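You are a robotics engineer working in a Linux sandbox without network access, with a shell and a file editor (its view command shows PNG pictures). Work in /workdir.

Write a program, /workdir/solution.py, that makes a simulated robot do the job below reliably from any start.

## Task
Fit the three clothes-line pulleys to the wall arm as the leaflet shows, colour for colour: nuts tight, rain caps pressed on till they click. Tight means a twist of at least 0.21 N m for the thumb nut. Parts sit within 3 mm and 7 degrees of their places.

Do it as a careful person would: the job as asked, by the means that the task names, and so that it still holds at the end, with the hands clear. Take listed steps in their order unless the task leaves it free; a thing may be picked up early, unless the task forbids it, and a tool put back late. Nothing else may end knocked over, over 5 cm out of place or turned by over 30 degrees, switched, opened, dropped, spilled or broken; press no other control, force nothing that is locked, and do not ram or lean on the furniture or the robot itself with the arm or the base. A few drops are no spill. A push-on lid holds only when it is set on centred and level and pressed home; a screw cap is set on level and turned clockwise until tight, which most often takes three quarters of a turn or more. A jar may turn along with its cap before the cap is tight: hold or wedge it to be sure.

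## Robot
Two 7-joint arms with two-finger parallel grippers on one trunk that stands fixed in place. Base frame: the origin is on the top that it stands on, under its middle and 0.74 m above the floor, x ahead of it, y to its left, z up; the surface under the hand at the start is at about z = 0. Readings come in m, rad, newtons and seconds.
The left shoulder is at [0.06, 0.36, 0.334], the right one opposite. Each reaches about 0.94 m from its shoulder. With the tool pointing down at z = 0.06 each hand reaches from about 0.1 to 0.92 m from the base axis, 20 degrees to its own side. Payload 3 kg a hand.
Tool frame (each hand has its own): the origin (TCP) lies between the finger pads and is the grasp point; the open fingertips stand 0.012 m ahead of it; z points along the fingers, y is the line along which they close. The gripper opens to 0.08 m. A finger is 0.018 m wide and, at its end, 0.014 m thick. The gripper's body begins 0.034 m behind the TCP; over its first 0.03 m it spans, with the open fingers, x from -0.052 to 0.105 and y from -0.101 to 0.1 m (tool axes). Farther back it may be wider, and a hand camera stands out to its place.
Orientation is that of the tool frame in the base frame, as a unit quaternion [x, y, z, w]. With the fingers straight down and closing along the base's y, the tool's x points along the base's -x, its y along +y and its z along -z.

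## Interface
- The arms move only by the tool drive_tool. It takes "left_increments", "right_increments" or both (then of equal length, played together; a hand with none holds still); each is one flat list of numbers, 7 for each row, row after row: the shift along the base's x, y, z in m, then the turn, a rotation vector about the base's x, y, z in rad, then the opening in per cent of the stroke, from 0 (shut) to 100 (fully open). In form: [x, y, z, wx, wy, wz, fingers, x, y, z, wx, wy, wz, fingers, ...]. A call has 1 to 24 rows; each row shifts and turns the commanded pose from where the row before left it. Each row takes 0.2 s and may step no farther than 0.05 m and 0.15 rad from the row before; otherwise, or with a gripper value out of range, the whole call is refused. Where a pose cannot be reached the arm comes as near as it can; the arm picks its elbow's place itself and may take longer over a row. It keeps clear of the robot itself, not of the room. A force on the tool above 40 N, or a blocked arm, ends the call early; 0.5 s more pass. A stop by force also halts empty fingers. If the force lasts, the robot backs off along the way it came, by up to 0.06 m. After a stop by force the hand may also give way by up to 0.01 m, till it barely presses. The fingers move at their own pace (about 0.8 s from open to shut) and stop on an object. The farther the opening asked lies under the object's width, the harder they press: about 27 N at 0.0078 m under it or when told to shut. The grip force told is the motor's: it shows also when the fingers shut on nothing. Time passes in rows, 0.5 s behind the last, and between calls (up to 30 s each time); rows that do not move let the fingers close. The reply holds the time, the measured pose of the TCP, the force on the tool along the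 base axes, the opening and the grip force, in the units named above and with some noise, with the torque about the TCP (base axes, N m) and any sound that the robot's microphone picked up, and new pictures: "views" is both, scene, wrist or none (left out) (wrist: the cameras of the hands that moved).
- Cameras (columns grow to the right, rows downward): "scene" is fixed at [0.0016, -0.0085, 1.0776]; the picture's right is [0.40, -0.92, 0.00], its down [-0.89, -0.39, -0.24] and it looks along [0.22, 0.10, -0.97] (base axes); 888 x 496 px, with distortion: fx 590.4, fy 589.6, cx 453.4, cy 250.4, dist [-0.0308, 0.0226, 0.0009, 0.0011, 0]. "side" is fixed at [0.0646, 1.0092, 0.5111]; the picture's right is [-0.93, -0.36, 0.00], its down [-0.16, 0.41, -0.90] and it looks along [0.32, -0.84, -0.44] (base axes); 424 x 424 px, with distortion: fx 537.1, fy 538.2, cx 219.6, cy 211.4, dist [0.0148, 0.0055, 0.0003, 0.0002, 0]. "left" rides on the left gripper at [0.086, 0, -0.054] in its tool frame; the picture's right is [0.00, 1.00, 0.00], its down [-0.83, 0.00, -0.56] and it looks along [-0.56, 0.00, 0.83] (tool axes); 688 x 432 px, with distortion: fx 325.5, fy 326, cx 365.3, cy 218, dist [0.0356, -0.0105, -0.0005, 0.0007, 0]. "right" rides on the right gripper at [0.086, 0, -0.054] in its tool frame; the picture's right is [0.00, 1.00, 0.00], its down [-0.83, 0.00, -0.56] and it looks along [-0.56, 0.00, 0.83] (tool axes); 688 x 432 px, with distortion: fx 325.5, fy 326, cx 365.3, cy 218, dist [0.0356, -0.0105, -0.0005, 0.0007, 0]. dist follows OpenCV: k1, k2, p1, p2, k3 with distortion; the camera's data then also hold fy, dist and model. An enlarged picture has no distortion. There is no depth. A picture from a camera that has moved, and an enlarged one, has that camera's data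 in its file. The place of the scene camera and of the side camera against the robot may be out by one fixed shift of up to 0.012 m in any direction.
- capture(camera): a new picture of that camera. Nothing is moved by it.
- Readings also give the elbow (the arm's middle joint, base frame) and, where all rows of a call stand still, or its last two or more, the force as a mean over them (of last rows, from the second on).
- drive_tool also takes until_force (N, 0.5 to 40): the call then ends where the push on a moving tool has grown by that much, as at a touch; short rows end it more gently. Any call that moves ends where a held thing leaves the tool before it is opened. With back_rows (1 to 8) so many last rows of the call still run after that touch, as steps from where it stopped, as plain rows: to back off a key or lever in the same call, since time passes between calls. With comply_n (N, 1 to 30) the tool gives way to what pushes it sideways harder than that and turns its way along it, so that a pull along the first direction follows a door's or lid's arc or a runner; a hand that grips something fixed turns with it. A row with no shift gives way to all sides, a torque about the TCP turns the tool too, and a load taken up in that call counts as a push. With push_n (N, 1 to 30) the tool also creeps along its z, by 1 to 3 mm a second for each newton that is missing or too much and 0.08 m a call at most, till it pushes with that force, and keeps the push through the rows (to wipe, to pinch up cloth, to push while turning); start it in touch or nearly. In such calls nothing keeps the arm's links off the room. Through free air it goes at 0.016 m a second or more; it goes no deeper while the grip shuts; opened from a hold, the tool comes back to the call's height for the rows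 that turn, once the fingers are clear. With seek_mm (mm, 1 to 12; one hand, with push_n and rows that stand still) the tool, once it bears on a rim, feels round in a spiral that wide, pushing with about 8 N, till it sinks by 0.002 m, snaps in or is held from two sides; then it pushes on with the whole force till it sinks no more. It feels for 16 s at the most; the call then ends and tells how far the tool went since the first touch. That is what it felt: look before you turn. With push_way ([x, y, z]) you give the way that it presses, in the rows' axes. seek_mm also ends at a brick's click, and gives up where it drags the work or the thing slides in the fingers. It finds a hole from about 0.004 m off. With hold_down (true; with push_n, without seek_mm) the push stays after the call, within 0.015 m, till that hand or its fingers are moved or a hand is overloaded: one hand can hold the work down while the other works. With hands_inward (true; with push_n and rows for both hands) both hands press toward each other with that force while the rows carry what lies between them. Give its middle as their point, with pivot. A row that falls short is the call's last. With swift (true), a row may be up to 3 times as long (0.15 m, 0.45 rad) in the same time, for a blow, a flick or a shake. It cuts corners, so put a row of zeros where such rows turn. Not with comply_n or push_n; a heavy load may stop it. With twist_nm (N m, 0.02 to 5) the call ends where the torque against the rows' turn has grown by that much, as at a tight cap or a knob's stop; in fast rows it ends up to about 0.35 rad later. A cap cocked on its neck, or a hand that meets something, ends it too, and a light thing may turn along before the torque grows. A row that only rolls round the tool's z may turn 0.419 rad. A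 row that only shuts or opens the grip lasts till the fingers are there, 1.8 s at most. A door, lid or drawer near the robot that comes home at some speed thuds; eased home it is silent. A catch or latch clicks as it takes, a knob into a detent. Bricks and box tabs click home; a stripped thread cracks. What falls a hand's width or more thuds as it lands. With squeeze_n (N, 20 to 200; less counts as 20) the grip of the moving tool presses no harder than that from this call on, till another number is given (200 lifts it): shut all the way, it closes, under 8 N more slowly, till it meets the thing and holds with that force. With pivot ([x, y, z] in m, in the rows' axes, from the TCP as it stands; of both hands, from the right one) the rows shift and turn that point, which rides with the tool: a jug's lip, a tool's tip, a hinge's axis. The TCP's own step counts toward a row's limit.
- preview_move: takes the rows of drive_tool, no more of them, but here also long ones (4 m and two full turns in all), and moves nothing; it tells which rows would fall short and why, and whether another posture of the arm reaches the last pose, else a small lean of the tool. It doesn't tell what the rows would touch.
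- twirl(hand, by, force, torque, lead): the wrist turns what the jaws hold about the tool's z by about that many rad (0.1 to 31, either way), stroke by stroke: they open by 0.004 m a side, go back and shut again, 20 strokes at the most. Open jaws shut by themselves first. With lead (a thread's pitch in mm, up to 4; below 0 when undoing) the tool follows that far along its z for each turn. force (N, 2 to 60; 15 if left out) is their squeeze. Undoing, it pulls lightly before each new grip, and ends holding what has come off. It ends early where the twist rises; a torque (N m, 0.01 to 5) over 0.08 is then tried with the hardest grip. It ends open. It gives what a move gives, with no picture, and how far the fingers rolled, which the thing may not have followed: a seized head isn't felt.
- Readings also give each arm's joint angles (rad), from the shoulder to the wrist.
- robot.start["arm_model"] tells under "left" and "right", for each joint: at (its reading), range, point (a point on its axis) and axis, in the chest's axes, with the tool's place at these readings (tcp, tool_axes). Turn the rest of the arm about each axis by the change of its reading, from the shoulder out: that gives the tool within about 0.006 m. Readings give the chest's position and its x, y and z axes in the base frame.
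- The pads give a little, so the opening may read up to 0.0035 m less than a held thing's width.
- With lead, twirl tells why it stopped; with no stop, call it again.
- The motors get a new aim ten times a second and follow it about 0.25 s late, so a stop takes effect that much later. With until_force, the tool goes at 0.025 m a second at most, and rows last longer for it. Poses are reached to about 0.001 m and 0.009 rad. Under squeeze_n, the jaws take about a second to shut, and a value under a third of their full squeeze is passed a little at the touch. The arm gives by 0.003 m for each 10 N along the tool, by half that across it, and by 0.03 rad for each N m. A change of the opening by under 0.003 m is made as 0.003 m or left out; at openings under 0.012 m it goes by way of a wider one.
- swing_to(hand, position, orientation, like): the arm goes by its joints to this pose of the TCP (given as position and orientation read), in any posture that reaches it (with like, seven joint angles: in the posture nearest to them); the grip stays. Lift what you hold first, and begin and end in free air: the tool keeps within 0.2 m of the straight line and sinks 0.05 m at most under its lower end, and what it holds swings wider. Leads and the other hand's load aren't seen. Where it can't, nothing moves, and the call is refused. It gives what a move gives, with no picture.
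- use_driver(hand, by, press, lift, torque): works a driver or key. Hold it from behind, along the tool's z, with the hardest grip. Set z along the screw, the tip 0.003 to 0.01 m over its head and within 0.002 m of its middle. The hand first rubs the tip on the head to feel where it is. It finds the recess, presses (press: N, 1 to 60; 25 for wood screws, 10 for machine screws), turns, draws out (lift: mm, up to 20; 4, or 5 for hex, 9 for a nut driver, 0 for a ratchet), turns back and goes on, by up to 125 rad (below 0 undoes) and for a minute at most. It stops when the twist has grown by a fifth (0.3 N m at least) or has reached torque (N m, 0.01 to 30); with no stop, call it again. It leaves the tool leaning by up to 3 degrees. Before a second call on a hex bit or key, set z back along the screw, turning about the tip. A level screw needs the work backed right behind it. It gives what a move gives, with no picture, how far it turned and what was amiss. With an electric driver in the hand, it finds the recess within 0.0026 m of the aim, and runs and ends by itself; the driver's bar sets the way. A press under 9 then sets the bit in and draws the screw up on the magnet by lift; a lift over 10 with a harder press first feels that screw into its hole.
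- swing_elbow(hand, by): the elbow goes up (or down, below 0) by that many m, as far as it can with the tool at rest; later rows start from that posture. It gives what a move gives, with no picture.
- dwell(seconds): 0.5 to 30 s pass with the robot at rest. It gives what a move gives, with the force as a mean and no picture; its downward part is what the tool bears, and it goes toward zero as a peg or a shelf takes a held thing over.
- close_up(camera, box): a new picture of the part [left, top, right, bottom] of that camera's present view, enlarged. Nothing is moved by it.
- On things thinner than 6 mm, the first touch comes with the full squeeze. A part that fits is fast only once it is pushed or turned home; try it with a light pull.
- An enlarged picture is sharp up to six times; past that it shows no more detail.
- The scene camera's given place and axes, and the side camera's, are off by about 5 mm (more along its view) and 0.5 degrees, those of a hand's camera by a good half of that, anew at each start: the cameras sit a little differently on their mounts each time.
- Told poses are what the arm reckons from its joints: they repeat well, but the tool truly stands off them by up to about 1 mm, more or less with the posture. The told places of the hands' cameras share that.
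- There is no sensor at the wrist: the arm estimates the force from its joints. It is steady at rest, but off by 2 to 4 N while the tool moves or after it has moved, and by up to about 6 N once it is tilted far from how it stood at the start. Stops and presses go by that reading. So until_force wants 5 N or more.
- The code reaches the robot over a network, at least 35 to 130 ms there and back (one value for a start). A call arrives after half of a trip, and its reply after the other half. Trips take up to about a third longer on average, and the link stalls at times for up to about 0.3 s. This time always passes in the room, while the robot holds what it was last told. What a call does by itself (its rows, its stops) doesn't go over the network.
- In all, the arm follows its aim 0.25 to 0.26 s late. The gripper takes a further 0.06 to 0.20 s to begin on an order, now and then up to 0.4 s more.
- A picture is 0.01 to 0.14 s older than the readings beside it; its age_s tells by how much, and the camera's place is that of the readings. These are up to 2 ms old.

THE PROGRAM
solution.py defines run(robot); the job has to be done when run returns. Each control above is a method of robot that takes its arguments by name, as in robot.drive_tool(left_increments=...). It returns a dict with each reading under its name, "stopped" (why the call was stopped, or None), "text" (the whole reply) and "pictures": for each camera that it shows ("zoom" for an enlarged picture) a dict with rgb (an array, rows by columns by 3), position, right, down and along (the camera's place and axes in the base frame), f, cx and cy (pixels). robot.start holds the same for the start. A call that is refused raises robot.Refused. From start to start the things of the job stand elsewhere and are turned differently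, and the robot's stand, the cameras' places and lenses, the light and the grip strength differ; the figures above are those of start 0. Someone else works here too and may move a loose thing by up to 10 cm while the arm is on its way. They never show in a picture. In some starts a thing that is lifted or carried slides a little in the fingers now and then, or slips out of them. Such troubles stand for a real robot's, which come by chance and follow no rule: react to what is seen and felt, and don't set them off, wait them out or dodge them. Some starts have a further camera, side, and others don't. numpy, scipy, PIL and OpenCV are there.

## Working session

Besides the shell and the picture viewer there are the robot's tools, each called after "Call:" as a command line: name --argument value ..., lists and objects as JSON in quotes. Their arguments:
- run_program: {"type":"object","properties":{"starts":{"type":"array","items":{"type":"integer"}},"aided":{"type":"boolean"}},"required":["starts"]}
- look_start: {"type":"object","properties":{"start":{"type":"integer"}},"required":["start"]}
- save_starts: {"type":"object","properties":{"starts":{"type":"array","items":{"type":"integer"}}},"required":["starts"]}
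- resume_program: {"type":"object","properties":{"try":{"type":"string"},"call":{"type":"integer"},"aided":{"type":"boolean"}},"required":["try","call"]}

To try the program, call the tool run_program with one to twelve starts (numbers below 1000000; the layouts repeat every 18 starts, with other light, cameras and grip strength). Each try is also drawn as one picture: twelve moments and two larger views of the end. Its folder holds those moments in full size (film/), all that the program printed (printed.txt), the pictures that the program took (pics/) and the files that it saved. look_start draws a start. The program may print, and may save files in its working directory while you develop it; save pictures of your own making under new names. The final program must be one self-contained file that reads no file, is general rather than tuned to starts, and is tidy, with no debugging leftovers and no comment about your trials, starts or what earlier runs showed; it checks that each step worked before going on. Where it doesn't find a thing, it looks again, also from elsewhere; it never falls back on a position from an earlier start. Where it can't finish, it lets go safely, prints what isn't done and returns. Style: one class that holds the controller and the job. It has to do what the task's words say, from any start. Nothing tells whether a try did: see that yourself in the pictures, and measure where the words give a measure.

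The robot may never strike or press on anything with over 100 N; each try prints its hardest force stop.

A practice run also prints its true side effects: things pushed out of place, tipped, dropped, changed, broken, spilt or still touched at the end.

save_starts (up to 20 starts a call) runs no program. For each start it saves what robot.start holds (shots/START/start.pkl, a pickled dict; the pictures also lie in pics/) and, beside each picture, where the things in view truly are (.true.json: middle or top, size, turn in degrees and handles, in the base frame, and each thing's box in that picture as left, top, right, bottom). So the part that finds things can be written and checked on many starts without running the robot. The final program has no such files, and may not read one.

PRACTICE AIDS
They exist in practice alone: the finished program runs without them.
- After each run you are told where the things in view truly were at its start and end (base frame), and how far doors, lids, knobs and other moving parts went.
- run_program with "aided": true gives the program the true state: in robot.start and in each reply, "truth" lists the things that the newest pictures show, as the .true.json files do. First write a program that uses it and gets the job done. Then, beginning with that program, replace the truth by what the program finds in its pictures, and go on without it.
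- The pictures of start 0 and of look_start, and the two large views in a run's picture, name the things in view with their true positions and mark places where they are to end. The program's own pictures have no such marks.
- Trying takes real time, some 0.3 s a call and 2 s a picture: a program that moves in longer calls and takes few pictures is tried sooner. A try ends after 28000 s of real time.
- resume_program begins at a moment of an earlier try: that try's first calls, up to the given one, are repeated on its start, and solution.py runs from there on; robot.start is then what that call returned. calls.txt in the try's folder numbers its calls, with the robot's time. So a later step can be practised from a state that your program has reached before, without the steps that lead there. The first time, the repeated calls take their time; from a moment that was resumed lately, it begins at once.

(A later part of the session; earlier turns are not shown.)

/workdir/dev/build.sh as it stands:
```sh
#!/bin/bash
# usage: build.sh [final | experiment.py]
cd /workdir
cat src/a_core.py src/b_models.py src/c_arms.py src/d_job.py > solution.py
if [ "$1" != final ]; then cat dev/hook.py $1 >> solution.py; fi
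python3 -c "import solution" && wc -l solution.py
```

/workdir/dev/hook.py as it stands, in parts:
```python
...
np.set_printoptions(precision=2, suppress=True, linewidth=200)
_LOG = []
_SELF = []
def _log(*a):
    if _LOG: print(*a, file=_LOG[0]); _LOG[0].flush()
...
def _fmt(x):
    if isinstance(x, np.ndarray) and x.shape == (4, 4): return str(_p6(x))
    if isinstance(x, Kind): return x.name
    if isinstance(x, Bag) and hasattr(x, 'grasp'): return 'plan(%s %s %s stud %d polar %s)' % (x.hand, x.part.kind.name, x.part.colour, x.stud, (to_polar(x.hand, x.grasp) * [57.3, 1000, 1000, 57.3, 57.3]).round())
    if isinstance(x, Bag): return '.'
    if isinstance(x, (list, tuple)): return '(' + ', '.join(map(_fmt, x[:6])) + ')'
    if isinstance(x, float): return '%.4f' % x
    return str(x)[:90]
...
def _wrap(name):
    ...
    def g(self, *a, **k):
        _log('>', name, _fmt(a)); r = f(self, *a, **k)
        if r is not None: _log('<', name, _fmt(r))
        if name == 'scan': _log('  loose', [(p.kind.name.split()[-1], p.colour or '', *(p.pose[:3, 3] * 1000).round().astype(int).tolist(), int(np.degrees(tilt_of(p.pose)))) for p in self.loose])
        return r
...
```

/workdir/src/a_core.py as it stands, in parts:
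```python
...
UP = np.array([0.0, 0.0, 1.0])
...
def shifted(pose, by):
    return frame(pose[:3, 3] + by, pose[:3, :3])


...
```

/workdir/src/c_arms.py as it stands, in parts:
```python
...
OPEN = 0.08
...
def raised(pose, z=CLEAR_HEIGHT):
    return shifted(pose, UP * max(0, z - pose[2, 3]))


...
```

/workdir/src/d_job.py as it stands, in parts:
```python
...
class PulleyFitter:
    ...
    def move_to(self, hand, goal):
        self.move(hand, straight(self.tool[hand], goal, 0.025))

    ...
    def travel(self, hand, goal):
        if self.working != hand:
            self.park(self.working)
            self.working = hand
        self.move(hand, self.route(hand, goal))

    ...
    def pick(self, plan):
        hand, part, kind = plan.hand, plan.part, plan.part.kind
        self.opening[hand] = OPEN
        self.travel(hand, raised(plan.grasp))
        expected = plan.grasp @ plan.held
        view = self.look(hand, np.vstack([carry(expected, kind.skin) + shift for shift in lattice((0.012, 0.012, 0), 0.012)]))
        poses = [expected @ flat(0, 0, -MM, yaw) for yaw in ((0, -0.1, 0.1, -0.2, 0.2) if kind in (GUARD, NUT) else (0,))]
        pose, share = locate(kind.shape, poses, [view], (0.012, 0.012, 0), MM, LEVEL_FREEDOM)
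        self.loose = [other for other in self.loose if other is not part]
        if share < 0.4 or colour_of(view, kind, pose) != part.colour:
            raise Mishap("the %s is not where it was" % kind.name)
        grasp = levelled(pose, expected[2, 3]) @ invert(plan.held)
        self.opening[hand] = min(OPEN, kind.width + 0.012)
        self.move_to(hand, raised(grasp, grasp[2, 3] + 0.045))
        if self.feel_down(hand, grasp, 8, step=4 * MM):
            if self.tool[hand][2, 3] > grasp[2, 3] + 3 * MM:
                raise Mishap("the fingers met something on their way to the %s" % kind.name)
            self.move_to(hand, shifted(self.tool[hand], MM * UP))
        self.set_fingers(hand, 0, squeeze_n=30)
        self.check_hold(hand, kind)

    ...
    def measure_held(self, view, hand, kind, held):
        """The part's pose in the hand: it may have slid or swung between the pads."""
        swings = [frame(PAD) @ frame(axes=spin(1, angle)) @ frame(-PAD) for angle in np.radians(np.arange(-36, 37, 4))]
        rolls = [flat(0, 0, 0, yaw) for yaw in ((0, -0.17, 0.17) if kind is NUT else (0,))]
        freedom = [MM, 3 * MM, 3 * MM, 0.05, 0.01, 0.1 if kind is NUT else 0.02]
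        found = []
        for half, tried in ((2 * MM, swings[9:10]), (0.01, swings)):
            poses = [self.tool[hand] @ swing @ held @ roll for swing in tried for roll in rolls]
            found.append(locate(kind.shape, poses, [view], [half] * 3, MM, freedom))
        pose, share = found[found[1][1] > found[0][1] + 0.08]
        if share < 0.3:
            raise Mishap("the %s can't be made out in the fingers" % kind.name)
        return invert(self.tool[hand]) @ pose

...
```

```bash
cd /workdir && cut -c1-230 runs/015_start3/log.txt | head -120
```

```text
   #1 t2 l n5 d[ 0.   0.  83.5] w0.00 g100  -> [636.2 215.  340. ] F [-1.8, -1.3, -0.9] Tz -0.11 gap 80.1 0.1  
   #2 t3 r n3 d[ 0.  0. 47.] w0.00 g100  -> [ 567.3 -359.9  340.2] F [0.7, 0.3, 1.2] Tz 0.04 gap 80.1 0.0  
   #3 t5 r n9 d[-165.  -187.1  -10.2] w-0.50 g100  -> [ 402.5 -547.2  329.8] F [-0.9, -0.2, -1.8] Tz 0.0 gap 80.1 0.1  
> find_arm (left)
   #4 t8 l n10 d[-275.1  115.3  -37.8] w-0.00 g100  -> [361.2 330.8 301.9] F [-0.9, -0.3, -1.2] Tz 0.26 gap 80.1 0.0  
   #5 capture  
     locate spot_arm [332.5 142.1   3.5   0.3   0.2 -90. ] share 0.68
> read_leaflet (left)
   #6 t11 l n8 d[  89.6 -188.5   18.1] w0.00 g100  -> [450.4 142.  320.1] F [-1.0, 1.0, -0.6] Tz 0.0 gap 80.1 0.1  
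   #7 capture  
     locate read_leaflet [524.8  55.4   2.   -0.3   0.1  -0. ] share 0.91
   #8 close_up [79, 141, 213, 225] 
> calibrate (left)
   #9 t14 l n8 d[-117.2    0.  -200. ] w-0.00 g100  -> [334.  142.3 120.3] F [-1.0, 0.7, -1.4] Tz 0.21 gap 80.1 0.1  
   #10 capture  
   #11 close_up [458, 302, 664, 432] 
   #12 close_up [67, 302, 273, 432] 
   #13 close_up [184, 161, 542, 386] 
     locate calibrate [ 332.7  139.8  122.7   -0.3 -154.2   -0.5] share 0.86
     locate calibrate [334.2 144.9  -0.7  -0.   -0.1 -89.9] share 0.71
     locate measure_arm [334.1 145.   -0.7   0.    0.  -89.9] share 0.71
< calibrate [334.1 145.   -0.7   0.    0.  -89.9]
   #14 t17 l n9 d[ 28.  187.8 181.9] w0.00 g100  -> [362.3 330.5 302.2] F [-1.7, 0.0, -0.2] Tz 0.06 gap 80.1 0.1  
   #15 capture  
     locate spot_tray [343.2 481.1  -1.4  -0.7   0.2   0.2] share 0.99
> scan (left, 0.3432, 0.4811)
   #16 t20 l n6 d[ 23.  150.9   0.1] w-0.01 g100  -> [384.7 480.6 301.7] F [-2.1, -1.3, -0.4] Tz 0.17 gap 80.1 0.1  
   #17 close_up [209, 56, 516, 249] 
   #18 close_up [209, 183, 515, 375] 
  loose [('pulley', 'red', 252, 515, 4, 0), ('pulley', 'blue', 344, 515, 4, 0), ('pulley', 'green', 436, 516, 4, 0), ('bush', '', 437, 428, 4, 0), ('bush', '', 344, 429, 4, 0)]
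> calibrate (right)
   #19 t24 l n7 d[18.5 66.2 28.4] w0.50 g100  -> [403.5 546.9 329.8] F [0.4, -1.5, 0.0] Tz 0.24 gap 80.1 0.1  
   #20 t30 r n24 d[  19.9  598.6 -179.7] w0.43 g100  -> [422.7  51.7 149.6] F [-1.6, -1.0, -2.2] Tz -0.07 gap 80.1 0.0  
   #21 t31 r n5 d[-88.3  93.6 -30. ] w0.07 g100  -> [334.2 145.4 119.6] F [-1.3, -0.4, -1.3] Tz 0.05 gap 80.1 0.0  
   #22 capture  
   #23 close_up [457, 301, 664, 432] 
   #24 close_up [64, 302, 271, 432] 
   #25 close_up [183, 164, 544, 391] 
     locate calibrate [ 330.8  144.7  123.5    0.3 -153.7    0.1] share 0.91
     locate calibrate [334.8 145.   -1.1  -0.1  -0.  -90. ] share 0.79
     locate measure_arm [334.9 145.3  -1.2   0.    0.  -89.9] share 0.78
< calibrate [334.9 145.3  -1.2   0.    0.  -89.9]
   #26 t35 r n13 d[  27.2 -315.6  183. ] w-0.00 g100  -> [ 362.  -170.8  302.1] F [-0.7, -1.7, -1.0] Tz -0.06 gap 80.1 0.0  
   #27 capture  
     locate spot_tray [ 337.1 -165.1   -2.2   -0.3   -0.3    2.4] share 0.73
> scan (right, 0.3371, -0.1651)
   #28 t37 r n2 d[16.7  5.  -0. ] w-0.00 g100  -> [ 378.6 -165.4  302.2] F [-2.0, -1.8, -2.8] Tz -0.01 gap 80.1 0.0  
   #29 close_up [209, 50, 519, 245] 
   #30 close_up [210, 178, 517, 371] 
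  loose [('pulley', 'red', 252, 515, 4, 0), ('pulley', 'blue', 344, 515, 4, 0), ('pulley', 'green', 436, 516, 4, 0), ('bush', '', 437, 428, 4, 0), ('bush', '', 344, 429, 4, 0), ('guard', '', 236, -119, 4, 0), ('nut', '', 246, -179
> do_step (axle bush)
> choose (axle bush, (0, 1, 2))
   #31 t47 r n13 d[  24.5 -381.8   27.6] w-0.50 g100  -> [ 402.8 -547.5  330.3] F [0.1, 0.5, -1.0] Tz 0.1 gap 80.1 0.0  
   #32 preview every row is in reach
< choose plan(left axle bush None stud 0 polar [ 10. 384.  27. -10.  30.])
> pick (plan(left axle bush None stud 0 polar [ 10. 384.  27. -10.  30.]))
   #33 t50 l n9 d[  35.  -119.1 -214.8] w-0.50 g100  -> [438.5 428.1 115.2] F [0.0, 0.2, 2.3] Tz 0.34 gap 80.1 0.0  
   #34 close_up [278, 216, 444, 320] 
     locate pick [436.1 428.3   3.6   0.   -0.  -90. ] share 0.90
   #35 t51 l n3 d[  0.2  -0.1 -43.5] w0.00 g34  -> [438.4 428.3  71.9] F [-2.3, -0.7, -1.2] Tz 0.32 gap 26.6 0.0  
   #36 t54 l n13 d[ -0.6  -0.  -45.4] w-0.00 g34 {'until_force': 8} -> [438.5 428.1  26.2] F [-2.0, -0.1, -1.3] Tz 0.17 gap 26.6 0.1  
   #37 t56 l n2 d[0. 0. 0.] w0.00 g0 {'squeeze_n': 30} -> [438.5 428.   26.3] F [-1.0, -0.1, -0.2] Tz 0.19 gap 0.0 12.4  
> let_go (left)
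   #38 t57 l n2 d[0. 0. 0.] w0.00 g12  -> [438.5 428.   26.3] F [-1.0, -0.1, -0.2] Tz 0.18 gap 9.9 0.1  
   #39 t59 l n6 d[ 0.   0.  88.7] w0.00 g12  -> [438.5 428.3 115.4] F [-0.5, 0.3, -0.4] Tz 0.0 gap 9.9 0.1  
> search_for (axle bush)
> scan (left, 0.3200, 0.3300)
   #40 t61 l n8 d[-77.4 -98.3 186.7] w0.01 g100  -> [361.3 329.5 302. ] F [0.5, 0.5, -0.1] Tz 0.1 gap 80.1 0.2  
   #41 close_up [210, 56, 518, 249] 
   #42 close_up [211, 182, 518, 375] 
  loose [('pulley', 'red', 252, 515, 4, 0), ('pulley', 'blue', 344, 515, 4, 0), ('pulley', 'green', 436, 516, 4, 0), ('guard', '', 236, -119, 4, 0), ('nut', '', 246, -179, 4, 0), ('cap', '', 248, -232, 4, 0), ('guard', '', 434, -1
> scan (left, 0.3200, 0.1200)
   #43 t66 l n8 d[   0.5 -209.6    0.5] w-0.00 g100  -> [361.1 119.5 302.2] F [0.1, 1.2, -1.0] Tz 0.39 gap 80.1 0.1  
   #44 close_up [208, 54, 516, 248] 
   #45 close_up [209, 181, 514, 373] 
  loose [('pulley', 'red', 252, 515, 4, 0), ('pulley', 'blue', 344, 515, 4, 0), ('pulley', 'green', 436, 516, 4, 0), ('guard', '', 236, -119, 4, 0), ('nut', '', 246, -179, 4, 0), ('cap', '', 248, -232, 4, 0), ('guard', '', 434, -1
> scan (left, 0.3200, 0.5200)
   #46 t74 l n14 d[  0.9 399.9   0. ] w-0.00 g100  -> [362.7 519.9 302.5] F [-0.2, -0.1, -0.1] Tz 0.27 gap 80.1 0.2  
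   #47 close_up [208, 55, 517, 249] 
   #48 close_up [209, 181, 516, 374] 
  loose [('guard', '', 236, -119, 4, 0), ('nut', '', 246, -179, 4, 0), ('cap', '', 248, -232, 4, 0), ('guard', '', 434, -111, 4, 0), ('guard', '', 335, -115, 4, 0), ('nut', '', 338, -175, 4, 0), ('nut', '', 430, -171, 4, 0), ('cap
> scan (right, 0.3200, -0.1700)
   #49 t79 l n7 d[40.5 26.9 27.5] w0.50 g100  -> [403.2 546.8 330.1] F [-1.1, 0.0, 0.4] Tz 0.26 gap 80.1 0.1  
   #50 t82 r n13 d[-41.8 377.3 -28.1] w0.50 g100  -> [ 360.8 -169.4  302.6] F [-0.7, -1.8, -2.3] Tz -0.2 gap 80.1 0.1  
   #51 close_up [211, 52, 520, 246] 
   #52 close_up [212, 180, 519, 372] 
  loose [('pulley', 'red', 253, 515, 4, 0), ('bush', '', 253, 428, 4, 0), ('pulley', 'blue', 344, 515, 4, 0), ('pulley', 'green', 436, 516, 4, 0), ('bush', '', 465, 441, 4, 0), ('bush', '', 344, 429, 4, 0), ('guard', '', 236, -119
> scan (right, 0.3200, -0.3300)
   #53 t88 r n6 d[   0.4 -160.4   -0.4] w0.00 g100  -> [ 361.5 -330.3  301.7] F [-2.3, -0.8, -2.5] Tz -0.04 gap 80.1 0.1  
   #54 close_up [208, 52, 517, 246] 
   #55 close_up [208, 180, 516, 373] 
  loose [('pulley', 'red', 253, 515, 4, 0), ('bush', '', 253, 428, 4, 0), ('pulley', 'blue', 344, 515, 4, 0), ('pulley', 'green', 436, 516, 4, 0), ('bush', '', 465, 441, 4, 0), ('bush', '', 344, 429, 4, 0), ('guard', '', 236, -119
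> scan (right, 0.3200, 0.0000)
   #56 t94 r n13 d[  0.3 330.    0.4] w0.00 g100  -> [361.2  -0.  301.7] F [-1.5, -1.4, 0.0] Tz -0.1 gap 80.1 0.0  
   #57 close_up [208, 51, 518, 245] 
   #58 close_up [209, 178, 516, 371] 
  loose [('pulley', 'red', 253, 515, 4, 0), ('bush', '', 253, 428, 4, 0), ('pulley', 'blue', 344, 515, 4, 0), ('pulley', 'green', 436, 516, 4, 0), ('bush', '', 465, 441, 4, 0), ('bush', '', 344, 429, 4, 0), ('nut', '', 246, -179, 
> choose (axle bush, (0, 1, 2))
   #59 t107 r n20 d[  41.1 -546.6   28.4] w-0.50 g100  -> [ 402.7 -547.4  330.6] F [-0.3, -0.3, -1.8] Tz 0.14 gap 80.1 0.0  
   #60 preview every row is in reach
< choose plan(left axle bush None stud 0 polar [ 11. 415.  27. -11.  30.])
> pick (plan(left axle bush None stud 0 polar [ 11. 415.  27. -11.  30.]))
   #61 t109 l n9 d[  63.4 -106.  -215.1] w-0.50 g100  -> [466.  440.5 114.8] F [-1.7, 0.8, -0.1] Tz 0.49 gap 80.1 0.1  
   #62 close_up [277, 217, 443, 322] 
     locate pick [463.1 441.1   3.4   0.   -0.  -90. ] share 0.91
   #63 t111 l n3 d[ -0.2   0.5 -42.9] w0.00 g34  -> [466.2 440.8  71.7] F [-1.3, -0.2, -0.8] Tz 0.29 gap 45.1 0.1  
   #64 t114 l n13 d[ -1.3   0.3 -45.2] w-0.01 g34 {'until_force': 8} -> [465.6 441.4  26.6] F [-1.5, -0.2, 0.3] Tz 0.37 gap 27.1 0.1  
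   #65 t116 l n2 d[0. 0. 0.] w0.00 g0 {'squeeze_n': 30} -> [465.6 441.5  26.6] F [-1.5, -0.3, 0.4] Tz 0.38 gap 14.3 23.6  
> put (plan(left axle bush None stud 0 polar [ 11. 415.  27. -11.  30.]))
> line_up (left, axle bush, 0, [  -9.8   -0.    20.4 -110.4  110.4  -29.6])
   #66 t119 l n14 d[-129.6 -197.5   82.2] w-0.78 g0  -> [335.5 243.7 108.2] F [-1.8, 0.9, -1.0] Tz -0.04 gap 14.3 23.1  
   #67 close_up [199, 189, 525, 394] 
> measure_held (., left, axle bush, [  -9.8   -0.    20.4 -110.4  110.4  -29.6])
     locate measure_held [ 334.4  244.6   84.3   -0.     0.3 -134.9] share 0.87
     locate measure_held [ 334.4  244.6   84.6    0.3   -0.3 -135. ] share 0.82
Traceback (most recent call last):
  File "solution.py", line 1178, in run
    try: globals().get('experiment', PulleyFitter.run)(f)
         ~~~~~~~~~~~~~~~~~~~~~~~~~~~~~~~~~~~~~~~~~~~~~^^^
  File "solution.py", line 1103, in run
```

```bash
cd /workdir && python3 - <<'E'
import re
p='src/d_job.py';s=open(p).read()
s=s.replace("pose, share = found[found[1][1] > found[0][1] + 0.08]","pose, share = found[1] if found[1][1] > found[0][1] + 0.08 else found[0]")
s=s.replace("""        self.opening[hand] = OPEN
        self.travel(hand, raised(plan.grasp))
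        expected""","""        self.opening[hand] = min(OPEN, kind.width + 0.012)
        self.travel(hand, shifted(plan.grasp, 0.04 * UP))
        expected""")
s=s.replace("""        self.opening[hand] = min(OPEN, kind.width + 0.012)
        self.move_to(hand, raised(grasp, grasp[2, 3] + 0.045))
""","""        self.move_to(hand, shifted(grasp, 0.025 * UP))
""")
open(p,'w').write(s)
p='dev/hook.py';s=open(p).read()
s=s.replace("_log('>', name, _fmt(a));","_log('>', name, _fmt(a), '[%.0f/%.0f]' % (_tm.time() - _T0, _tm.process_time()));")
s=s.replace("_LOG = []","_LOG = []; _T0 = _tm.time()")
open(p,'w').write(s)
E
dev/build.sh
```

```text
1179 solution.py
```

Call:
run_program --starts '[3,34]' --aided true

```text
start 3: the program ran to its end; ended at 109 s after 69 calls; force stops 0; side effects: none; picture: runs/016_start3/film.png
truly, at the start (base frame, m): wall arm middle [0.335, 0.17, 0.034], turned -90.0 degrees; axle bush middle [0.253, 0.428, 0.016], turned -90.0 degrees; green pulley middle [0.437, 0.515, 0.013], turned -90.0 degrees; line guard middle [0.236, -0.119, 0.02], turned 2.0 degrees; axle bush middle [0.345, 0.428, 0.016], turned -90.0 degrees; red pulley middle [0.253, 0.515, 0.013], turned -90.0 degrees; line guard middle [0.336, -0.115, 0.02], turned 2.0 degrees; axle bush middle [0.437, 0.428, 0.016], turned -90.0 degrees; blue pulley middle [0.345, 0.515, 0.013], turned -90.0 degrees; line guard middle [0.435, -0.111, 0.02], turned 2.0 degrees; thumb nut middle [0.246, -0.179, 0.011], turned -88.0 degrees; rain cap middle [0.248, -0.233, 0.013], turned -88.0 degrees; thumb nut middle [0.338, -0.175, 0.011], turned -88.0 degrees; rain cap middle [0.34, -0.229, 0.013], turned -88.0 degrees; thumb nut middle [0.43, -0.171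, 0.011], turned -88.0 degrees; rain cap middle [0.432, -0.225, 0.013], turned -88.0 degrees
truly, at the end (base frame, m): wall arm middle [0.335, 0.17, 0.034], turned -90.0 degrees; axle bush middle [0.253, 0.428, 0.016], turned -90.0 degrees; green pulley middle [0.437, 0.515, 0.013], turned -90.0 degrees; line guard middle [0.236, -0.119, 0.02], turned 2.0 degrees; axle bush middle [0.335, 0.146, 0.026], turned 165.0 degrees; red pulley middle [0.253, 0.515, 0.013], turned -90.0 degrees; line guard middle [0.336, -0.115, 0.02], turned 2.0 degrees; axle bush middle [0.335, 0.246, 0.026], turned -135.0 degrees; blue pulley middle [0.345, 0.515, 0.013], turned -90.0 degrees; line guard middle [0.435, -0.111, 0.02], turned 2.0 degrees; thumb nut middle [0.246, -0.179, 0.011], turned -88.0 degrees; rain cap middle [0.248, -0.233, 0.013], turned -88.0 degrees; thumb nut middle [0.338, -0.175, 0.011], turned -88.0 degrees; rain cap middle [0.34, -0.229, 0.013], turned -88.0 degrees; thumb nut middle [0.43, -0.171, 0.011], turned -88.0 degrees; rain cap middle [0.432, -0.225, 0.013], turned -88.0 degrees
Not finished: no axle bush can be found and reached

start 34: the program ran to its end; ended at 308 s after 175 calls; force stops 0; side effects: none; picture: runs/016_start34/film.png
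truly, at the start (base frame, m): wall arm middle [0.335, 0.17, 0.034], turned -90.0 degrees; axle bush middle [0.253, 0.42, 0.016], turned -88.0 degrees; green pulley middle [0.435, 0.512, 0.013], turned -88.0 degrees; line guard middle [0.233, -0.082, 0.02], turned 3.0 degrees; axle bush middle [0.345, 0.423, 0.016], turned -88.0 degrees; red pulley middle [0.251, 0.507, 0.013], turned -88.0 degrees; line guard middle [0.333, -0.077, 0.02], turned 3.0 degrees; axle bush middle [0.437, 0.425, 0.016], turned -88.0 degrees; blue pulley middle [0.343, 0.51, 0.013], turned -88.0 degrees; line guard middle [0.432, -0.073, 0.02], turned 3.0 degrees; thumb nut middle [0.244, -0.141, 0.011], turned -87.0 degrees; rain cap middle [0.246, -0.195, 0.013], turned -87.0 degrees; thumb nut middle [0.335, -0.137, 0.011], turned -87.0 degrees; rain cap middle [0.338, -0.191, 0.013], turned -87.0 degrees; thumb nut middle [0.427, -0.133, 0.011], turned -87.0 degrees; rain cap middle [0.43, -0.187, 0.013], turned -87.0 degrees
truly, at the end (base frame, m): wall arm middle [0.335, 0.17, 0.034], turned -90.0 degrees; axle bush middle [0.335, 0.045, 0.026], turned -179.0 degrees; green pulley middle [0.336, 0.245, 0.038], turned -162.0 degrees; line guard middle [0.233, -0.082, 0.02], turned 3.0 degrees; axle bush middle [0.335, 0.145, 0.026], turned 166.0 degrees; red pulley middle [0.335, 0.145, 0.027], turned -134.0 degrees; line guard middle [0.333, -0.077, 0.02], turned 3.0 degrees; axle bush middle [0.335, 0.246, 0.026], turned -133.0 degrees; blue pulley middle [0.335, 0.045, 0.027], turned 166.0 degrees; line guard middle [0.432, -0.073, 0.02], turned 3.0 degrees; thumb nut middle [0.244, -0.141, 0.011], turned -87.0 degrees; rain cap middle [0.246, -0.195, 0.013], turned -87.0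 degrees; thumb nut middle [0.335, -0.137, 0.011], turned -87.0 degrees; rain cap middle [0.338, -0.191, 0.013], turned -87.0 degrees; thumb nut middle [0.427, -0.133, 0.011], turned -87.0 degrees; rain cap middle [0.43, -0.187, 0.013], turned -87.0 degrees
Not finished: no pulley can be found and reached
```

```bash
cd /workdir && cut -c1-200 runs/016_start34/log.txt | sed -n '48,330p' | grep -v close_up | grep -v "capture" | head -150
```

```text
  loose [('pulley', 'red', 250, 507, 4, 0), ('bush', '', 253, 420, 4, 0), ('pulley', 'blue', 342, 510, 4, 0), ('pulley', 'green', 434, 512, 4, 0), ('bush', '', 437, 425, 4, 0), ('bush', '', 344, 423, 
> do_step (axle bush) [58/13]
> choose (axle bush, (0, 1, 2)) [58/13]
   #31 t52 r n14 d[  25.7 -416.7   27.7] w-0.50 g100  -> [ 402.9 -547.5  329.4] F [2.1, 1.3, 0.8] Tz 0.05 gap 80.0 0.1  
   #32 preview every row is in reach
< choose plan(left axle bush None stud 0 polar [ 10. 384.  27. -10.  30.])
> pick (plan(left axle bush None stud 0 polar [ 10. 384.  27. -10.  30.])) [72/19]
   #33 t54 l n11 d[  35.4 -122.3 -262.6] w-0.50 g34  -> [438.5 424.8  66.6] F [-2.2, -0.3, 0.9] Tz 0.1 gap 26.6 0.1  
     locate pick [436.4 424.9   3.9   0.   -0.  -90. ] share 0.90
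   #35 t56 l n2 d[  0.6   0.5 -15.3] w-0.00 g34  -> [439.  425.8  51.2] F [-2.6, -0.2, 1.6] Tz 0.11 gap 26.6 0.1  
   #36 t58 l n8 d[ -0.8  -0.9 -24.7] w-0.00 g34 {'until_force': 8} -> [438.6 424.8  26.8] F [-1.6, -1.0, 1.9] Tz 0.15 gap 26.6 0.0  
   #37 t59 l n2 d[0. 0. 0.] w0.00 g0 {'squeeze_n': 30} -> [438.6 424.8  26.8] F [-1.7, -1.1, 1.9] Tz 0.16 gap 14.4 21.9  
> put (plan(left axle bush None stud 0 polar [ 10. 384.  27. -10.  30.])) [81/19]
> line_up (left, axle bush, 0, [  -9.8   -0.    20.4 -110.4  110.4  -29.6]) [81/19]
   #38 t62 l n13 d[-103.  -180.7   82. ] w-0.78 g0  -> [335.5 244.  109.3] F [-1.2, -2.6, 0.0] Tz 0.0 gap 14.4 22.0  
> measure_held (., left, axle bush, [  -9.8   -0.    20.4 -110.4  110.4  -29.6]) [87/19]
     locate measure_held [ 333.6  244.7   85.5    0.     0.2 -134.8] share 0.83
     locate measure_held [ 333.4  245.    86.6    0.5   -0.4 -134.8] share 0.79
< measure_held [ -10.8   -0.1   21.1 -110.6  110.5  -29.2]
     locate measure_arm [334.  145.   -0.5   0.    0.  -90. ] share 0.68
< line_up ([ -10.8   -0.1   21.1 -110.6  110.5  -29.2], [ 334.8  244.3   23.1  -57.8 -140.4  -15.5])
   #41 t64 l n2 d[  0.3   0.4 -13.8] w0.00 g0  -> [334.9 244.5  95.3] F [-0.8, -2.6, 0.7] Tz 0.04 gap 14.4 22.1  
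   #42 t69 l n24 d[ -0.1  -0.2 -47.8] w0.00 g0 {'until_force': 9} -> [335.9 244.3  47.7] F [-0.7, -1.8, -1.4] Tz 0.05 gap 14.4 21.9  
   #43 t71 l n7 d[ -0.   -0.  -11.9] w0.00 g0 {'until_force': 9} -> [335.8 244.8  36.7] F [-0.9, -1.8, 0.8] Tz 0.06 gap 14.4 22.2 stopped in row 7 (left hand): the force on the tool changed by as much
> let_go (left) [101/20]
   #44 t72 l n2 d[0. 0. 0.] w0.00 g30  -> [335.8 244.9  36.6] F [-0.8, -1.7, 0.6] Tz 0.06 gap 24.3 0.1  
   #45 t74 l n5 d[ 0.   0.  78.4] w0.00 g30  -> [335.1 245.1 114.8] F [0.1, -1.4, -0.3] Tz -0.14 gap 24.3 0.0  
< put False
> make_fast (left, axle bush, 0, True) [104/20]
> height_on_stud (left, axle bush, 0) [104/20]
   #46 t76 l n2 d[0. 0. 0.] w0.00 g100  -> [335.1 244.9 114.9] F [0.2, -1.5, -0.3] Tz -0.14 gap 80.0 0.0  
     locate measure_arm [334.2 145.3  -0.8   0.    0.  -90. ] share 0.72
     locate height_on_stud [334.4 245.3  10.8   0.1   0.2 -90. ] share 0.79
< height_on_stud 0.0116
< make_fast True
> choose (axle bush, (1, 2)) [107/20]
   #49 preview every row is in reach
< choose plan(left axle bush None stud 1 polar [ 13. 293.  27.  32.  30.])
> pick (plan(left axle bush None stud 1 polar [ 13. 293.  27.  32.  30.])) [112/23]
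   #50 t83 l n17 d[ 11.  179.6 -48.2] w1.57 g34  -> [346.5 424.1  66.5] F [-3.0, -0.6, -0.7] Tz 0.29 gap 27.0 0.0  
     locate pick [344.7 422.1   3.6   0.   -0.  -45. ] share 0.91
   #52 t84 l n2 d[ -0.   -0.3 -14.9] w-0.00 g34  -> [347.1 424.2  51.6] F [-2.1, -2.5, -0.1] Tz 0.18 gap 27.0 0.0  
   #53 t86 l n8 d[ -1.2  -0.9 -25.1] w0.00 g34 {'until_force': 8} -> [345.6 423.3  26.3] F [-2.1, -2.9, 0.8] Tz 0.22 gap 27.0 0.1  
   #54 t88 l n2 d[0. 0. 0.] w0.00 g0 {'squeeze_n': 30} -> [345.5 423.3  26.3] F [-2.2, -2.9, 0.8] Tz 0.21 gap 14.3 22.0  
> put (plan(left axle bush None stud 1 polar [ 13. 293.  27.  32.  30.])) [122/23]
> line_up (left, axle bush, 1, [  -9.8   -0.    20.4 -110.4  110.4  -29.6]) [122/23]
   #55 t93 l n22 d[ -10.4 -279.6   82.5] w-1.83 g0  -> [334.7 143.4 109. ] F [0.4, -1.4, 0.3] Tz 0.13 gap 14.3 21.9  
> measure_held (., left, axle bush, [  -9.8   -0.    20.4 -110.4  110.4  -29.6]) [133/23]
     locate measure_held [ 333.7  143.8   85.9    0.2    0.1 -150.1] share 0.69
     locate measure_held [ 333.7  143.8   85.9    0.2    0.1 -150.1] share 0.69
< measure_held [ -11.3   -0.1   20.3 -110.4  110.3  -29.3]
     locate measure_arm [333.9 145.1   1.1  -0.    0.  -90. ] share 0.62
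< line_up ([ -11.3   -0.1   20.3 -110.4  110.3  -29.3], [ 334.1  144.8   24.3  -76.4 -132.4  -20.7])
   #58 t94 l n2 d[  0.2   1.4 -12.6] w-0.00 g0  -> [335.  145.4  97. ] F [-0.7, -2.7, 0.8] Tz -0.04 gap 14.3 21.9  
   #59 t100 l n24 d[ -0.7  -0.5 -46.6] w0.00 g0 {'until_force': 9} -> [335.4 145.3  50.7] F [-1.0, -1.8, 2.3] Tz 0.06 gap 14.3 21.4  
   #60 t102 l n8 d[ -0.2  -0.1 -13.6] w0.00 g0 {'until_force': 9} -> [335.2 145.5  37.5] F [-0.3, -1.4, 1.2] Tz 0.07 gap 14.3 22.2  
> let_go (left) [150/24]
   #61 t103 l n2 d[0. 0. 0.] w0.00 g30  -> [335.2 145.5  37.5] F [-0.5, -0.9, 1.6] Tz 0.05 gap 24.1 0.1  
   #62 t104 l n5 d[ 0.   0.  77.5] w0.00 g30  -> [334.9 145.  115.9] F [-0.5, -2.5, -2.0] Tz -0.24 gap 24.1 0.0  
< put False
> make_fast (left, axle bush, 1, True) [152/24]
> height_on_stud (left, axle bush, 1) [152/24]
   #63 t106 l n2 d[0. 0. 0.] w0.00 g100  -> [334.9 145.  115.7] F [-0.5, -2.7, -2.1] Tz -0.25 gap 80.0 0.1  
     locate measure_arm [334.2 145.2  -0.6   0.   -0.  -89.9] share 0.66
     locate height_on_stud [334.6 145.3  11.1  -0.1  -0.2 -89.9] share 0.78
< height_on_stud 0.0117
< make_fast True
> choose (axle bush, (2)) [155/24]
   #66 preview every row is in reach
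< choose plan(left axle bush None stud 2 polar [ 18. 204.  26.  27.  40.])
> pick (plan(left axle bush None stud 2 polar [ 18. 204.  26.  27.  40.])) [157/25]
   #67 t112 l n19 d[-79.7 277.3 -49.4] w1.83 g34  -> [255.4 422.2  66.5] F [-1.2, -0.9, -1.4] Tz 0.11 gap 26.8 0.1  
     locate pick [252.5 419.7   3.9  -0.    0.  -45. ] share 0.83
   #69 t113 l n2 d[ -0.5  -0.6 -15.2] w0.00 g34  -> [254.6 421.8  51.3] F [-2.0, -1.1, 0.1] Tz 0.26 gap 26.8 0.0  
   #70 t115 l n8 d[ -0.5  -0.5 -25.1] w0.00 g34 {'until_force': 8} -> [254.4 420.6  26.3] F [-1.2, -1.4, 0.0] Tz 0.15 gap 26.8 0.0  
   #71 t117 l n2 d[0. 0. 0.] w0.00 g0 {'squeeze_n': 30} -> [254.4 420.6  26.2] F [-1.2, -1.0, -0.6] Tz 0.2 gap 14.3 21.5  
> put (plan(left axle bush None stud 2 polar [ 18. 204.  26.  27.  40.])) [167/25]
> line_up (left, axle bush, 2, [ -12.5   -0.    18.4 -104.1  104.1  -37.9]) [167/25]
   #72 t122 l n22 d[  81.5 -377.    82.3] w-1.58 g0  -> [336.1  43.7 108.5] F [-0.2, 1.0, 0.4] Tz 0.02 gap 14.3 21.7  
> measure_held (., left, axle bush, [ -12.5   -0.    18.4 -104.1  104.1  -37.9]) [177/25]
     locate measure_held [ 334.9   44.4   86.2    0.5   -0.9 -135. ] share 0.81
     locate measure_held [ 334.9   44.4   86.2    0.5   -0.9 -135. ] share 0.81
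< measure_held [ -13.5   -0.2   17.5 -103.6  103.5  -38.4]
     locate measure_arm [334.4 145.    0.1   0.    0.  -89.9] share 0.60
< line_up ([ -13.5   -0.2   17.5 -103.6  103.5  -38.4], [ 335.5   44.2   22.1  -53.9 -130.4  -20.2])
   #75 t124 l n2 d[ -0.3   0.4 -14. ] w-0.00 g0  -> [335.1  43.7  94.6] F [0.5, 0.8, 1.1] Tz 0.13 gap 14.3 22.5  
   #76 t129 l n24 d[  0.3   0.4 -48. ] w-0.00 g0 {'until_force': 9} -> [335.4  44.4  46.3] F [-2.5, -0.7, 0.7] Tz 0.04 gap 14.3 22.0  
   #77 t131 l n7 d[  0.1   0.1 -12. ] w-0.00 g0 {'until_force': 9} -> [335.7  44.2  36.2] F [-3.0, -0.7, 6.7] Tz 0.0 gap 14.3 22.6  
> let_go (left) [193/26]
   #78 t132 l n2 d[0. 0. 2.] w0.00 g0  -> [335.7  44.2  36.2] F [-1.9, -2.0, 0.8] Tz -0.01 gap 14.3 21.5  
   #79 t134 l n2 d[0. 0. 0.] w0.00 g30  -> [335.7  44.2  36.1] F [-1.6, -2.2, 0.5] Tz 0.01 gap 24.1 0.1  
   #80 t135 l n5 d[ 0.   0.  78.9] w0.00 g30  -> [335.   44.4 115.2] F [-1.7, 0.3, -0.1] Tz -0.18 gap 24.1 0.0  
< put False
> make_fast (left, axle bush, 2, True) [198/26]
> height_on_stud (left, axle bush, 2) [198/26]
   #81 t137 l n2 d[0. 0. 0.] w0.00 g100  -> [334.9  44.3 115.1] F [-1.9, 0.3, 0.0] Tz -0.2 gap 80.0 0.0  
     locate measure_arm [334.1 145.2  -0.1   0.   -0.  -90. ] share 0.69
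     locate height_on_stud [333.8  44.8  12.9  -0.4   0.1 -90. ] share 0.93
< height_on_stud 0.0131
< make_fast True
> do_step (pulley) [201/26]
> choose (pulley, (0, 1, 2)) [201/26]
   #84 preview every row is in reach
< choose plan(left pulley blue stud 2 polar [ 28. 320.  19.  17.  10.])
> pick (plan(left pulley blue stud 2 polar [ 28. 320.  19.  17.  10.])) [210/31]
   #85 t147 l n21 d[  8.2 465.6 -56.1] w1.57 g88  -> [343.  509.9  59.1] F [1.1, -0.9, 1.8] Tz 0.12 gap 69.9 0.0  
     locate pick [342.4 509.3   3.3   0.   -0.  -45. ] share 0.81
   #87 t148 l n2 d[  0.7   0.3 -15.2] w0.01 g88  -> [343.8 510.6  43.7] F [1.2, -1.3, 0.9] Tz 0.14 gap 69.9 0.0  
   #88 t150 l n8 d[ -1.   -0.9 -24.8] w-0.00 g88 {'until_force': 8} -> [343.9 509.3  19.7] F [2.2, -3.1, 0.3] Tz 0.04 gap 69.9 0.0  
   #89 t151 l n2 d[0. 0. 0.] w0.00 g0 {'squeeze_n': 30} -> [343.9 509.3  19.7] F [2.0, -3.1, 0.6] Tz 0.02 gap 55.7 21.5  
> put (plan(left pulley blue stud 2 polar [ 28. 320.  19.  17.  10.])) [220/31]
> line_up (left, pulley, 2, [  -2.     0.    14.8 -122.   122.   -10.7]) [220/31]
   #90 t157 l n23 d[  -9.5 -464.7   81.5] w-1.83 g0  -> [333.9  44.3 100.8] F [0.3, -1.9, 0.4] Tz 0.09 gap 55.7 22.1  
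> measure_held (., left, pulley, [  -2.     0.    14.8 -122.   122.   -10.7]) [230/31]
     locate measure_held [ 332.9   45.    84.5   -0.     0.7 -149.9] share 0.82
     locate measure_held [ 333.    44.9   84.4    0.1    0.6 -150. ] share 0.83
< measure_held [  -2.3   -0.1   15.9 -122.3  122.3  -10.6]
     locate measure_arm [334.2 145.3   0.2  -0.   -0.  -90.1] share 0.62
< line_up ([  -2.3   -0.1   15.9 -122.3  122.3  -10.6], [ 334.3   45.    16.2  -85.6 -148.4   -7.1])
   #93 t158 l n2 d[  1.    0.3 -12.1] w-0.00 g0  -> [334.7  44.7  88.8] F [-0.3, -1.9, 1.1] Tz 0.17 gap 55.7 22.1  
   #94 t164 l n24 d[ -0.4   0.3 -46.2] w-0.00 g0 {'until_force': 9} -> [335.5  44.7  47.9] F [-0.9, -1.9, -0.6] Tz 0.08 gap 55.7 21.7 stopped in row 24 (left hand): the force on the tool changed by as
> let_go (left) [244/31]
   #95 t165 l n2 d[0. 0. 0.] w0.00 g82  -> [335.   45.5  48. ] F [-0.7, -2.0, -0.8] Tz -0.04 gap 65.7 0.1  
   #96 t166 l n5 d[ 0.  0. 67.] w0.00 g82  -> [334.8  45.  115. ] F [0.6, -2.5, -2.0] Tz -0.16 gap 65.7 0.0  
< put False
> make_fast (left, pulley, 2, True) [248/31]
> height_on_stud (left, pulley, 2) [248/31]
   #97 t168 l n2 d[0. 0. 0.] w0.00 g100  -> [334.7  44.9 114.9] F [1.1, -2.4, -1.5] Tz -0.07 gap 79.6 0.2  
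     locate measure_arm [334.5 145.4  -0.2  -0.    0.  -90.1] share 0.61
     locate height_on_stud [334.3  45.6  32.1   0.6  -0.3 -90.1] share 0.83
< height_on_stud 0.0323
> press (left, pulley, 2, 30) [251/32]
   #100 t170 l n4 d[0.1 0.4 0.1] w0.26 g30  -> [334.6  44.7 115.2] F [0.9, -2.5, -2.4] Tz 0.0 gap 24.5 0.1  
   #101 t174 l n19 d[ -0.3   0.7 -69.2] w0.00 g30 {'until_force': 6} -> [335.1  45.1  62.7] F [0.8, -1.8, 0.3] Tz 0.2 gap 24.5 0.1 stopped in row 16 (left hand): the force on the tool changed by as mu
   #102 t178 l n21 d[ -0.8   0.3 -28.7] w0.00 g30 {'until_force': 30} -> [335.2  44.9  48.4] F [-0.2, -1.4, 0.3] Tz -0.06 gap 24.5 0.5 stopped in row 19 (left hand): the force on the tool changed by a
   #103 t180 l n5 d[ 0.   0.  66.6] w0.00 g30  -> [334.5  45.5 114.6] F [0.1, -2.2, -4.5] Tz -0.09 gap 24.5 0.1  
< press False
> height_on_stud (left, pulley, 2) [275/32]
   #104 t181 l n2 d[0. 0. 0.] w0.00 g100  -> [334.5  45.4 114.4] F [0.1, -2.1, -4.4] Tz -0.08 gap 79.6 0.0  
     locate measure_arm [334.2 145.4  -0.4  -0.   -0.  -90. ] share 0.59
     locate height_on_stud [334.2  45.5  17.6   0.2  -0.1 -90. ] share 0.79
< height_on_stud 0.0180
< make_fast True
> choose (pulley, (0, 1)) [278/32]
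   #107 preview every row is in reach
< choose plan(left pulley green stud 0 polar [ 22. 405.  20.  23.  20.])
> pick (plan(left pulley green stud 0 polar [ 22. 405.  20.  23.  20.])) [284/35]
   #108 t189 l n19 d[100.9 467.4 -54.4] w1.57 g88  -> [436.  513.1  60.3] F [-2.1, -1.9, -0.3] Tz 0.07 gap 69.5 0.0  
     locate pick [434.5 511.7   3.3  -0.   -0.  -45. ] share 0.90
   #110 t190 l n2 d[ -0.   -0.2 -15.3] w0.01 g88  -> [436.  512.9  44.6] F [0.2, -1.0, -0.5] Tz 0.09 gap 69.5 0.1  
```

```bash
cd /workdir && cut -c1-200 runs/016_start34/log.txt | awk '/#110 /,/search_for/' | cut -c1-180; grep -n "loose" runs/016_start3/log.txt | head -2
```

```text
   #110 t190 l n2 d[ -0.   -0.2 -15.3] w0.01 g88  -> [436.  512.9  44.6] F [0.2, -1.0, -0.5] Tz 0.09 gap 69.5 0.1  
   #111 t192 l n8 d[ -0.6  -0.4 -24.7] w-0.00 g88 {'until_force': 8} -> [435.5 512.3  20.6] F [-0.6, -1.3, 0.1] Tz 0.14 gap 69.5 0.1  
   #112 t194 l n2 d[0. 0. 0.] w0.00 g0 {'squeeze_n': 30} -> [435.5 512.3  20.6] F [-0.7, -1.5, 0.3] Tz 0.14 gap 55.7 22.3  
> put (plan(left pulley green stud 0 polar [ 22. 405.  20.  23.  20.])) [296/35]
> line_up (left, pulley, 0, [  -4.3    0.    15.3 -116.4  116.4  -20.5]) [296/35]
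   #113 t198 l n17 d[-100.2 -267.5   81.6] w-1.31 g0  -> [334.8 244.4 102. ] F [-0.5, -0.5, 1.1] Tz 0.18 gap 55.7 21.6  
   #114 close_up [143, 150, 591, 432] 
> measure_held (., left, pulley, [  -4.3    0.    15.3 -116.4  116.4  -20.5]) [304/35]
     locate measure_held [ 333.4  244.6   84.6   -0.4    0.4 -119.8] share 0.76
     locate measure_held [ 333.4  244.6   84.6   -0.4    0.4 -119.8] share 0.76
< measure_held [  -5.5   -0.1   16.3 -116.4  116.5  -20.7]
   #115 capture  
     locate measure_arm [334.1 144.9  -0.9   0.   -0.  -90. ] share 0.59
< line_up ([  -5.5   -0.1   16.3 -116.4  116.5  -20.7], [ 334.6  244.8   16.2  -41.3 -155.1   -7.1])
   #116 t200 l n2 d[  0.6   0.3 -13.2] w-0.00 g0  -> [335.5 245.1  88.8] F [-2.1, -0.6, 0.2] Tz 0.05 gap 55.7 22.1  
   #117 t205 l n24 d[ -0.9  -0.3 -46.1] w-0.00 g0 {'until_force': 9} -> [335.7 244.5  47.4] F [-1.1, -0.5, -0.6] Tz 0.14 gap 55.7 22.1 stopped in row 24 (left hand): the force on t
> let_go (left) [322/36]
   #118 t206 l n2 d[0. 0. 0.] w0.00 g82  -> [335.7 244.5  47.3] F [-0.8, -0.7, 0.2] Tz 0.14 gap 65.5 0.0  
   #119 t208 l n5 d[ 0.   0.  67.7] w0.00 g82  -> [335.4 245.  114.8] F [-0.2, -0.2, -2.4] Tz -0.11 gap 65.5 0.1  
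< put False
> make_fast (left, pulley, 0, True) [325/36]
> height_on_stud (left, pulley, 0) [325/36]
   #120 t209 l n2 d[0. 0. 0.] w0.00 g100  -> [335.5 245.  114.7] F [-0.5, -0.3, -2.1] Tz -0.1 gap 79.6 0.1  
   #121 close_up [177, 149, 549, 383] 
   #122 capture  
     locate measure_arm [334.1 144.9  -0.8   0.   -0.  -90. ] share 0.71
     locate height_on_stud [334.6 244.6  30.    0.2  -0.4 -90. ] share 0.72
< height_on_stud 0.0308
> press (left, pulley, 0, 30) [327/36]
   #123 t211 l n3 d[-6.3  3.4  0.1] w-0.00 g30  -> [329.7 248.  115.3] F [-0.9, -0.9, -1.6] Tz -0.09 gap 24.5 0.0  
   #124 t214 l n18 d[ -1.4   0.3 -67.9] w0.00 g30 {'until_force': 6} -> [328.6 248.6  62. ] F [-1.2, -0.4, 0.1] Tz 0.07 gap 24.5 0.0 stopped in row 15 (left hand): the force on the
   #125 t217 l n19 d[ -0.3  -0.3 -26.6] w0.00 g30 {'until_force': 30} -> [328.7 248.   60.6] F [-0.5, -0.1, -0.5] Tz 0.06 gap 24.5 0.1 stopped in row 8 (left hand): the force on th
   #126 t218 l n4 d[ 0.   0.  54.4] w0.00 g30  -> [327.9 248.1 115.2] F [-0.5, -2.0, -3.8] Tz -0.13 gap 24.5 0.1  
< press False
> height_on_stud (left, pulley, 0) [342/37]
   #127 t220 l n2 d[0. 0. 0.] w0.00 g100  -> [327.9 248.1 115.1] F [-0.6, -1.8, -3.8] Tz -0.14 gap 79.4 0.1  
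   #128 close_up [177, 134, 553, 370] 
   #129 capture  
     locate measure_arm [334.2 144.9  -1.    0.    0.  -90. ] share 0.65
     locate height_on_stud [334.7 244.2  24.9  -0.2   0.1 -90. ] share 0.24
< make_fast False
> search_for (pulley) [344/37]
30:  loose [('pulley', 'red', 252, 515, 4, 0), ('pulley', 'blue', 344, 515, 4, 0), ('pulley', 'green', 436, 516, 4, 0), ('bush', '', 436, 429, 4, 0), ('bush', '', 344, 429, 4, 0)]
50:  loose [('pulley', 'red', 252, 515, 4, 0), ('pulley', 'blue', 344, 515, 4, 0), ('pulley', 'green', 436, 516, 4, 0), ('bush', '', 436, 429, 4, 0), ('bush', '', 344, 429, 4, 0), ('guard', '', 236, -119, 4, 0), ('nut', '', 246, -179, 4, 0), ('cap', '', 248, -233, 4, 0), ('guard', '', 335, -115, 4, 0), ('guard', '', 435, -111, 4, 0), ('nut', '', 338, -175, 4, 0), ('nut', '', 430, -171, 4, 0), ('cap', '', 340, -229, 4, 0), ('cap', '', 432, -225, 4, 0)]
```

```bash
cd /workdir && cut -c1-200 runs/016_start34/log.txt | awk '/> press/,/< press/' | cut -c1-180 | tail -8; cat dev/pk.py; cat dev/v2.py; ls runs/016_start34/pics | head -20; ls runs/016_start34
```

```text
   #126 t218 l n4 d[ 0.   0.  54.4] w0.00 g30  -> [327.9 248.1 115.2] F [-0.5, -2.0, -3.8] Tz -0.13 gap 24.5 0.1  
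< press False
> press (left, pulley, 1, 30) [457/59]
   #166 t291 l n9 d[-2.3 -0.2  0.4] w-0.53 g30  -> [334.2 144.5 115.4] F [1.5, -1.3, -0.1] Tz -0.01 gap 23.8 0.1  
   #167 t295 l n19 d[ -0.2   0.2 -69.4] w0.00 g30 {'until_force': 6} -> [335.2 144.6  63.5] F [-0.4, -1.4, -0.6] Tz 0.09 gap 23.8 0.0 stopped in row 15 (left hand): the force on th
   #168 t299 l n21 d[ -1.2   0.1 -29.5] w0.00 g30 {'until_force': 30} -> [334.6 144.9  48.5] F [-2.0, -2.6, 3.7] Tz 0.07 gap 23.8 0.3 stopped in row 17 (left hand): the force on th
   #169 t300 l n5 d[ 0.   0.  66.5] w0.00 g30  -> [333.7 144.6 114.9] F [-0.9, -0.9, -2.8] Tz -0.13 gap 23.8 0.0  
< press False
import sys,pickle,cv2,numpy as np,glob
def load(f): return pickle.load(open(f,'rb'))
def mont(ims,cols,out='/workdir/dev/m.png',names=None,sc=1):
    ims=[cv2.resize(np.ascontiguousarray(i),None,fx=sc,fy=sc,interpolation=cv2.INTER_AREA if sc<1 else cv2.INTER_CUBIC) for i in ims]
    H=max(i.shape[0] for i in ims);W=max(i.shape[1] for i in ims)
    rows=(len(ims)+cols-1)//cols
    m=np.zeros((rows*H,cols*W,3),np.uint8)
    for k,i in enumerate(ims):
        if names: cv2.putText(i,str(names[k]),(5,15),0,0.5,(255,0,0),1)
        m[k//cols*H:k//cols*H+i.shape[0],k%cols*W:k%cols*W+i.shape[1]]=i
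    cv2.imwrite(out,m[...,::-1])
if __name__=='__main__':
    fs=sys.argv[3:]
    mont([load(f)['pic']['rgb'] for f in fs],int(sys.argv[1]),names=[f.split('/')[-1] for f in fs],sc=float(sys.argv[2]))
import sys;sys.path.insert(0,'/workdir/src')
from a_core import *
import pickle,glob
from pk import mont
np.set_printoptions(precision=3,suppress=True,linewidth=160)
def tool_of(d,h): return frame(d[h+'_position'],Rotation.from_quat(d[h+'_orientation']).as_matrix())
exec(open('/workdir/src/c_arms.py').read())
def load(f,mount=np.eye(4),scr=True):
    d=pickle.load(open(f,'rb'));h=d['hand'];T=make_view(d['pic']).pose@invert(CAMERA)
    v=make_view(d['pic'],mount,[(finger_shapes(d[h+'_finger_gap'])[1],T)] if scr else []);v.tool=T;v.gap=d[h+'_finger_gap'];v.d=d;return v
def calib(views):
    T=views[0].tool;S,sh=locate(finger_shapes(views[0].gap)[0],[T],views,[9*MM]*3,.8*MM,[3*MM]*3+[.008]*3)
    C=views[0].pose;return invert(C)@T@invert(S)@C,sh
def draw(v,shape,pose,im=None,col=(255,0,0),others=()):
    im=np.uint8(255*(v.rgb/255)**.7) if im is None else im
    P,_=visible_outline(v,shape,pose,others)
    if len(P):
      for u in project(v,carry(pose,P)): cv2.circle(im,tuple(int(a) for a in np.round(u*16)),12,col,-1,cv2.LINE_AA,4)
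    return im
def p6(T): return np.r_[T[:3,3]*1000,np.degrees(rotvec(T[:3,:3]))]
exec(open('/workdir/src/b_models.py').read())
def calib2(views,arm0):
    T=views[0].tool;C=views[0].pose.copy();F=finger_shapes(views[0].gap)[0];B=[v.pose.copy() for v in views]
    def setm(M):
        for v,b in zip(views,B): v.pose=b@M
    M,sh=calib(views);setm(M);scr=[(finger_shapes(views[0].gap)[1],T)]
    A,sa=locate(WALL_ARM,[arm0],views,[3*MM]*3,1*MM,[3*MM]*3+[.01]*3,others=scr)
    print('  fingers',p6(M),round(sh,2),'arm',p6(A),np.degrees(A[:2,2]),round(sa,2))
    lev=turned(np.cross(A[:3,2],UP));W=frame(T[:3,3]-lev@T[:3,3],lev);M=invert(C)@W@C@M;setm(M)
    S,sh=fit(F,T,views,[1*MM]*3+[1e-5,1e-5,.005],np.array([.6,.4,.3])*MM);M=invert(C)@T@invert(S)@C@M;setm(M)
    A,sa=fit(WALL_ARM,W@A,views,[3*MM]*3+[.01]*3,np.array([1,.6,.4,.3])*MM,scr)
    print('  fingers',p6(M),round(sh,2),'arm',p6(A),np.degrees(A[:2,2]),round(sa,2))
    return M
000_left.json
000_left.png
000_right.json
000_right.png
000_scene.json
000_scene.png
000_side.json
000_side.png
006_left.json
006_left.png
008_left.json
008_left.png
009_zoom.json
009_zoom.png
012_left.json
012_left.png
013_zoom.json
013_zoom.png
014_zoom.json
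014_zoom.png
calls.txt
film
film.png
log.txt
pics
printed.txt
rec.pkl
solution.py
```

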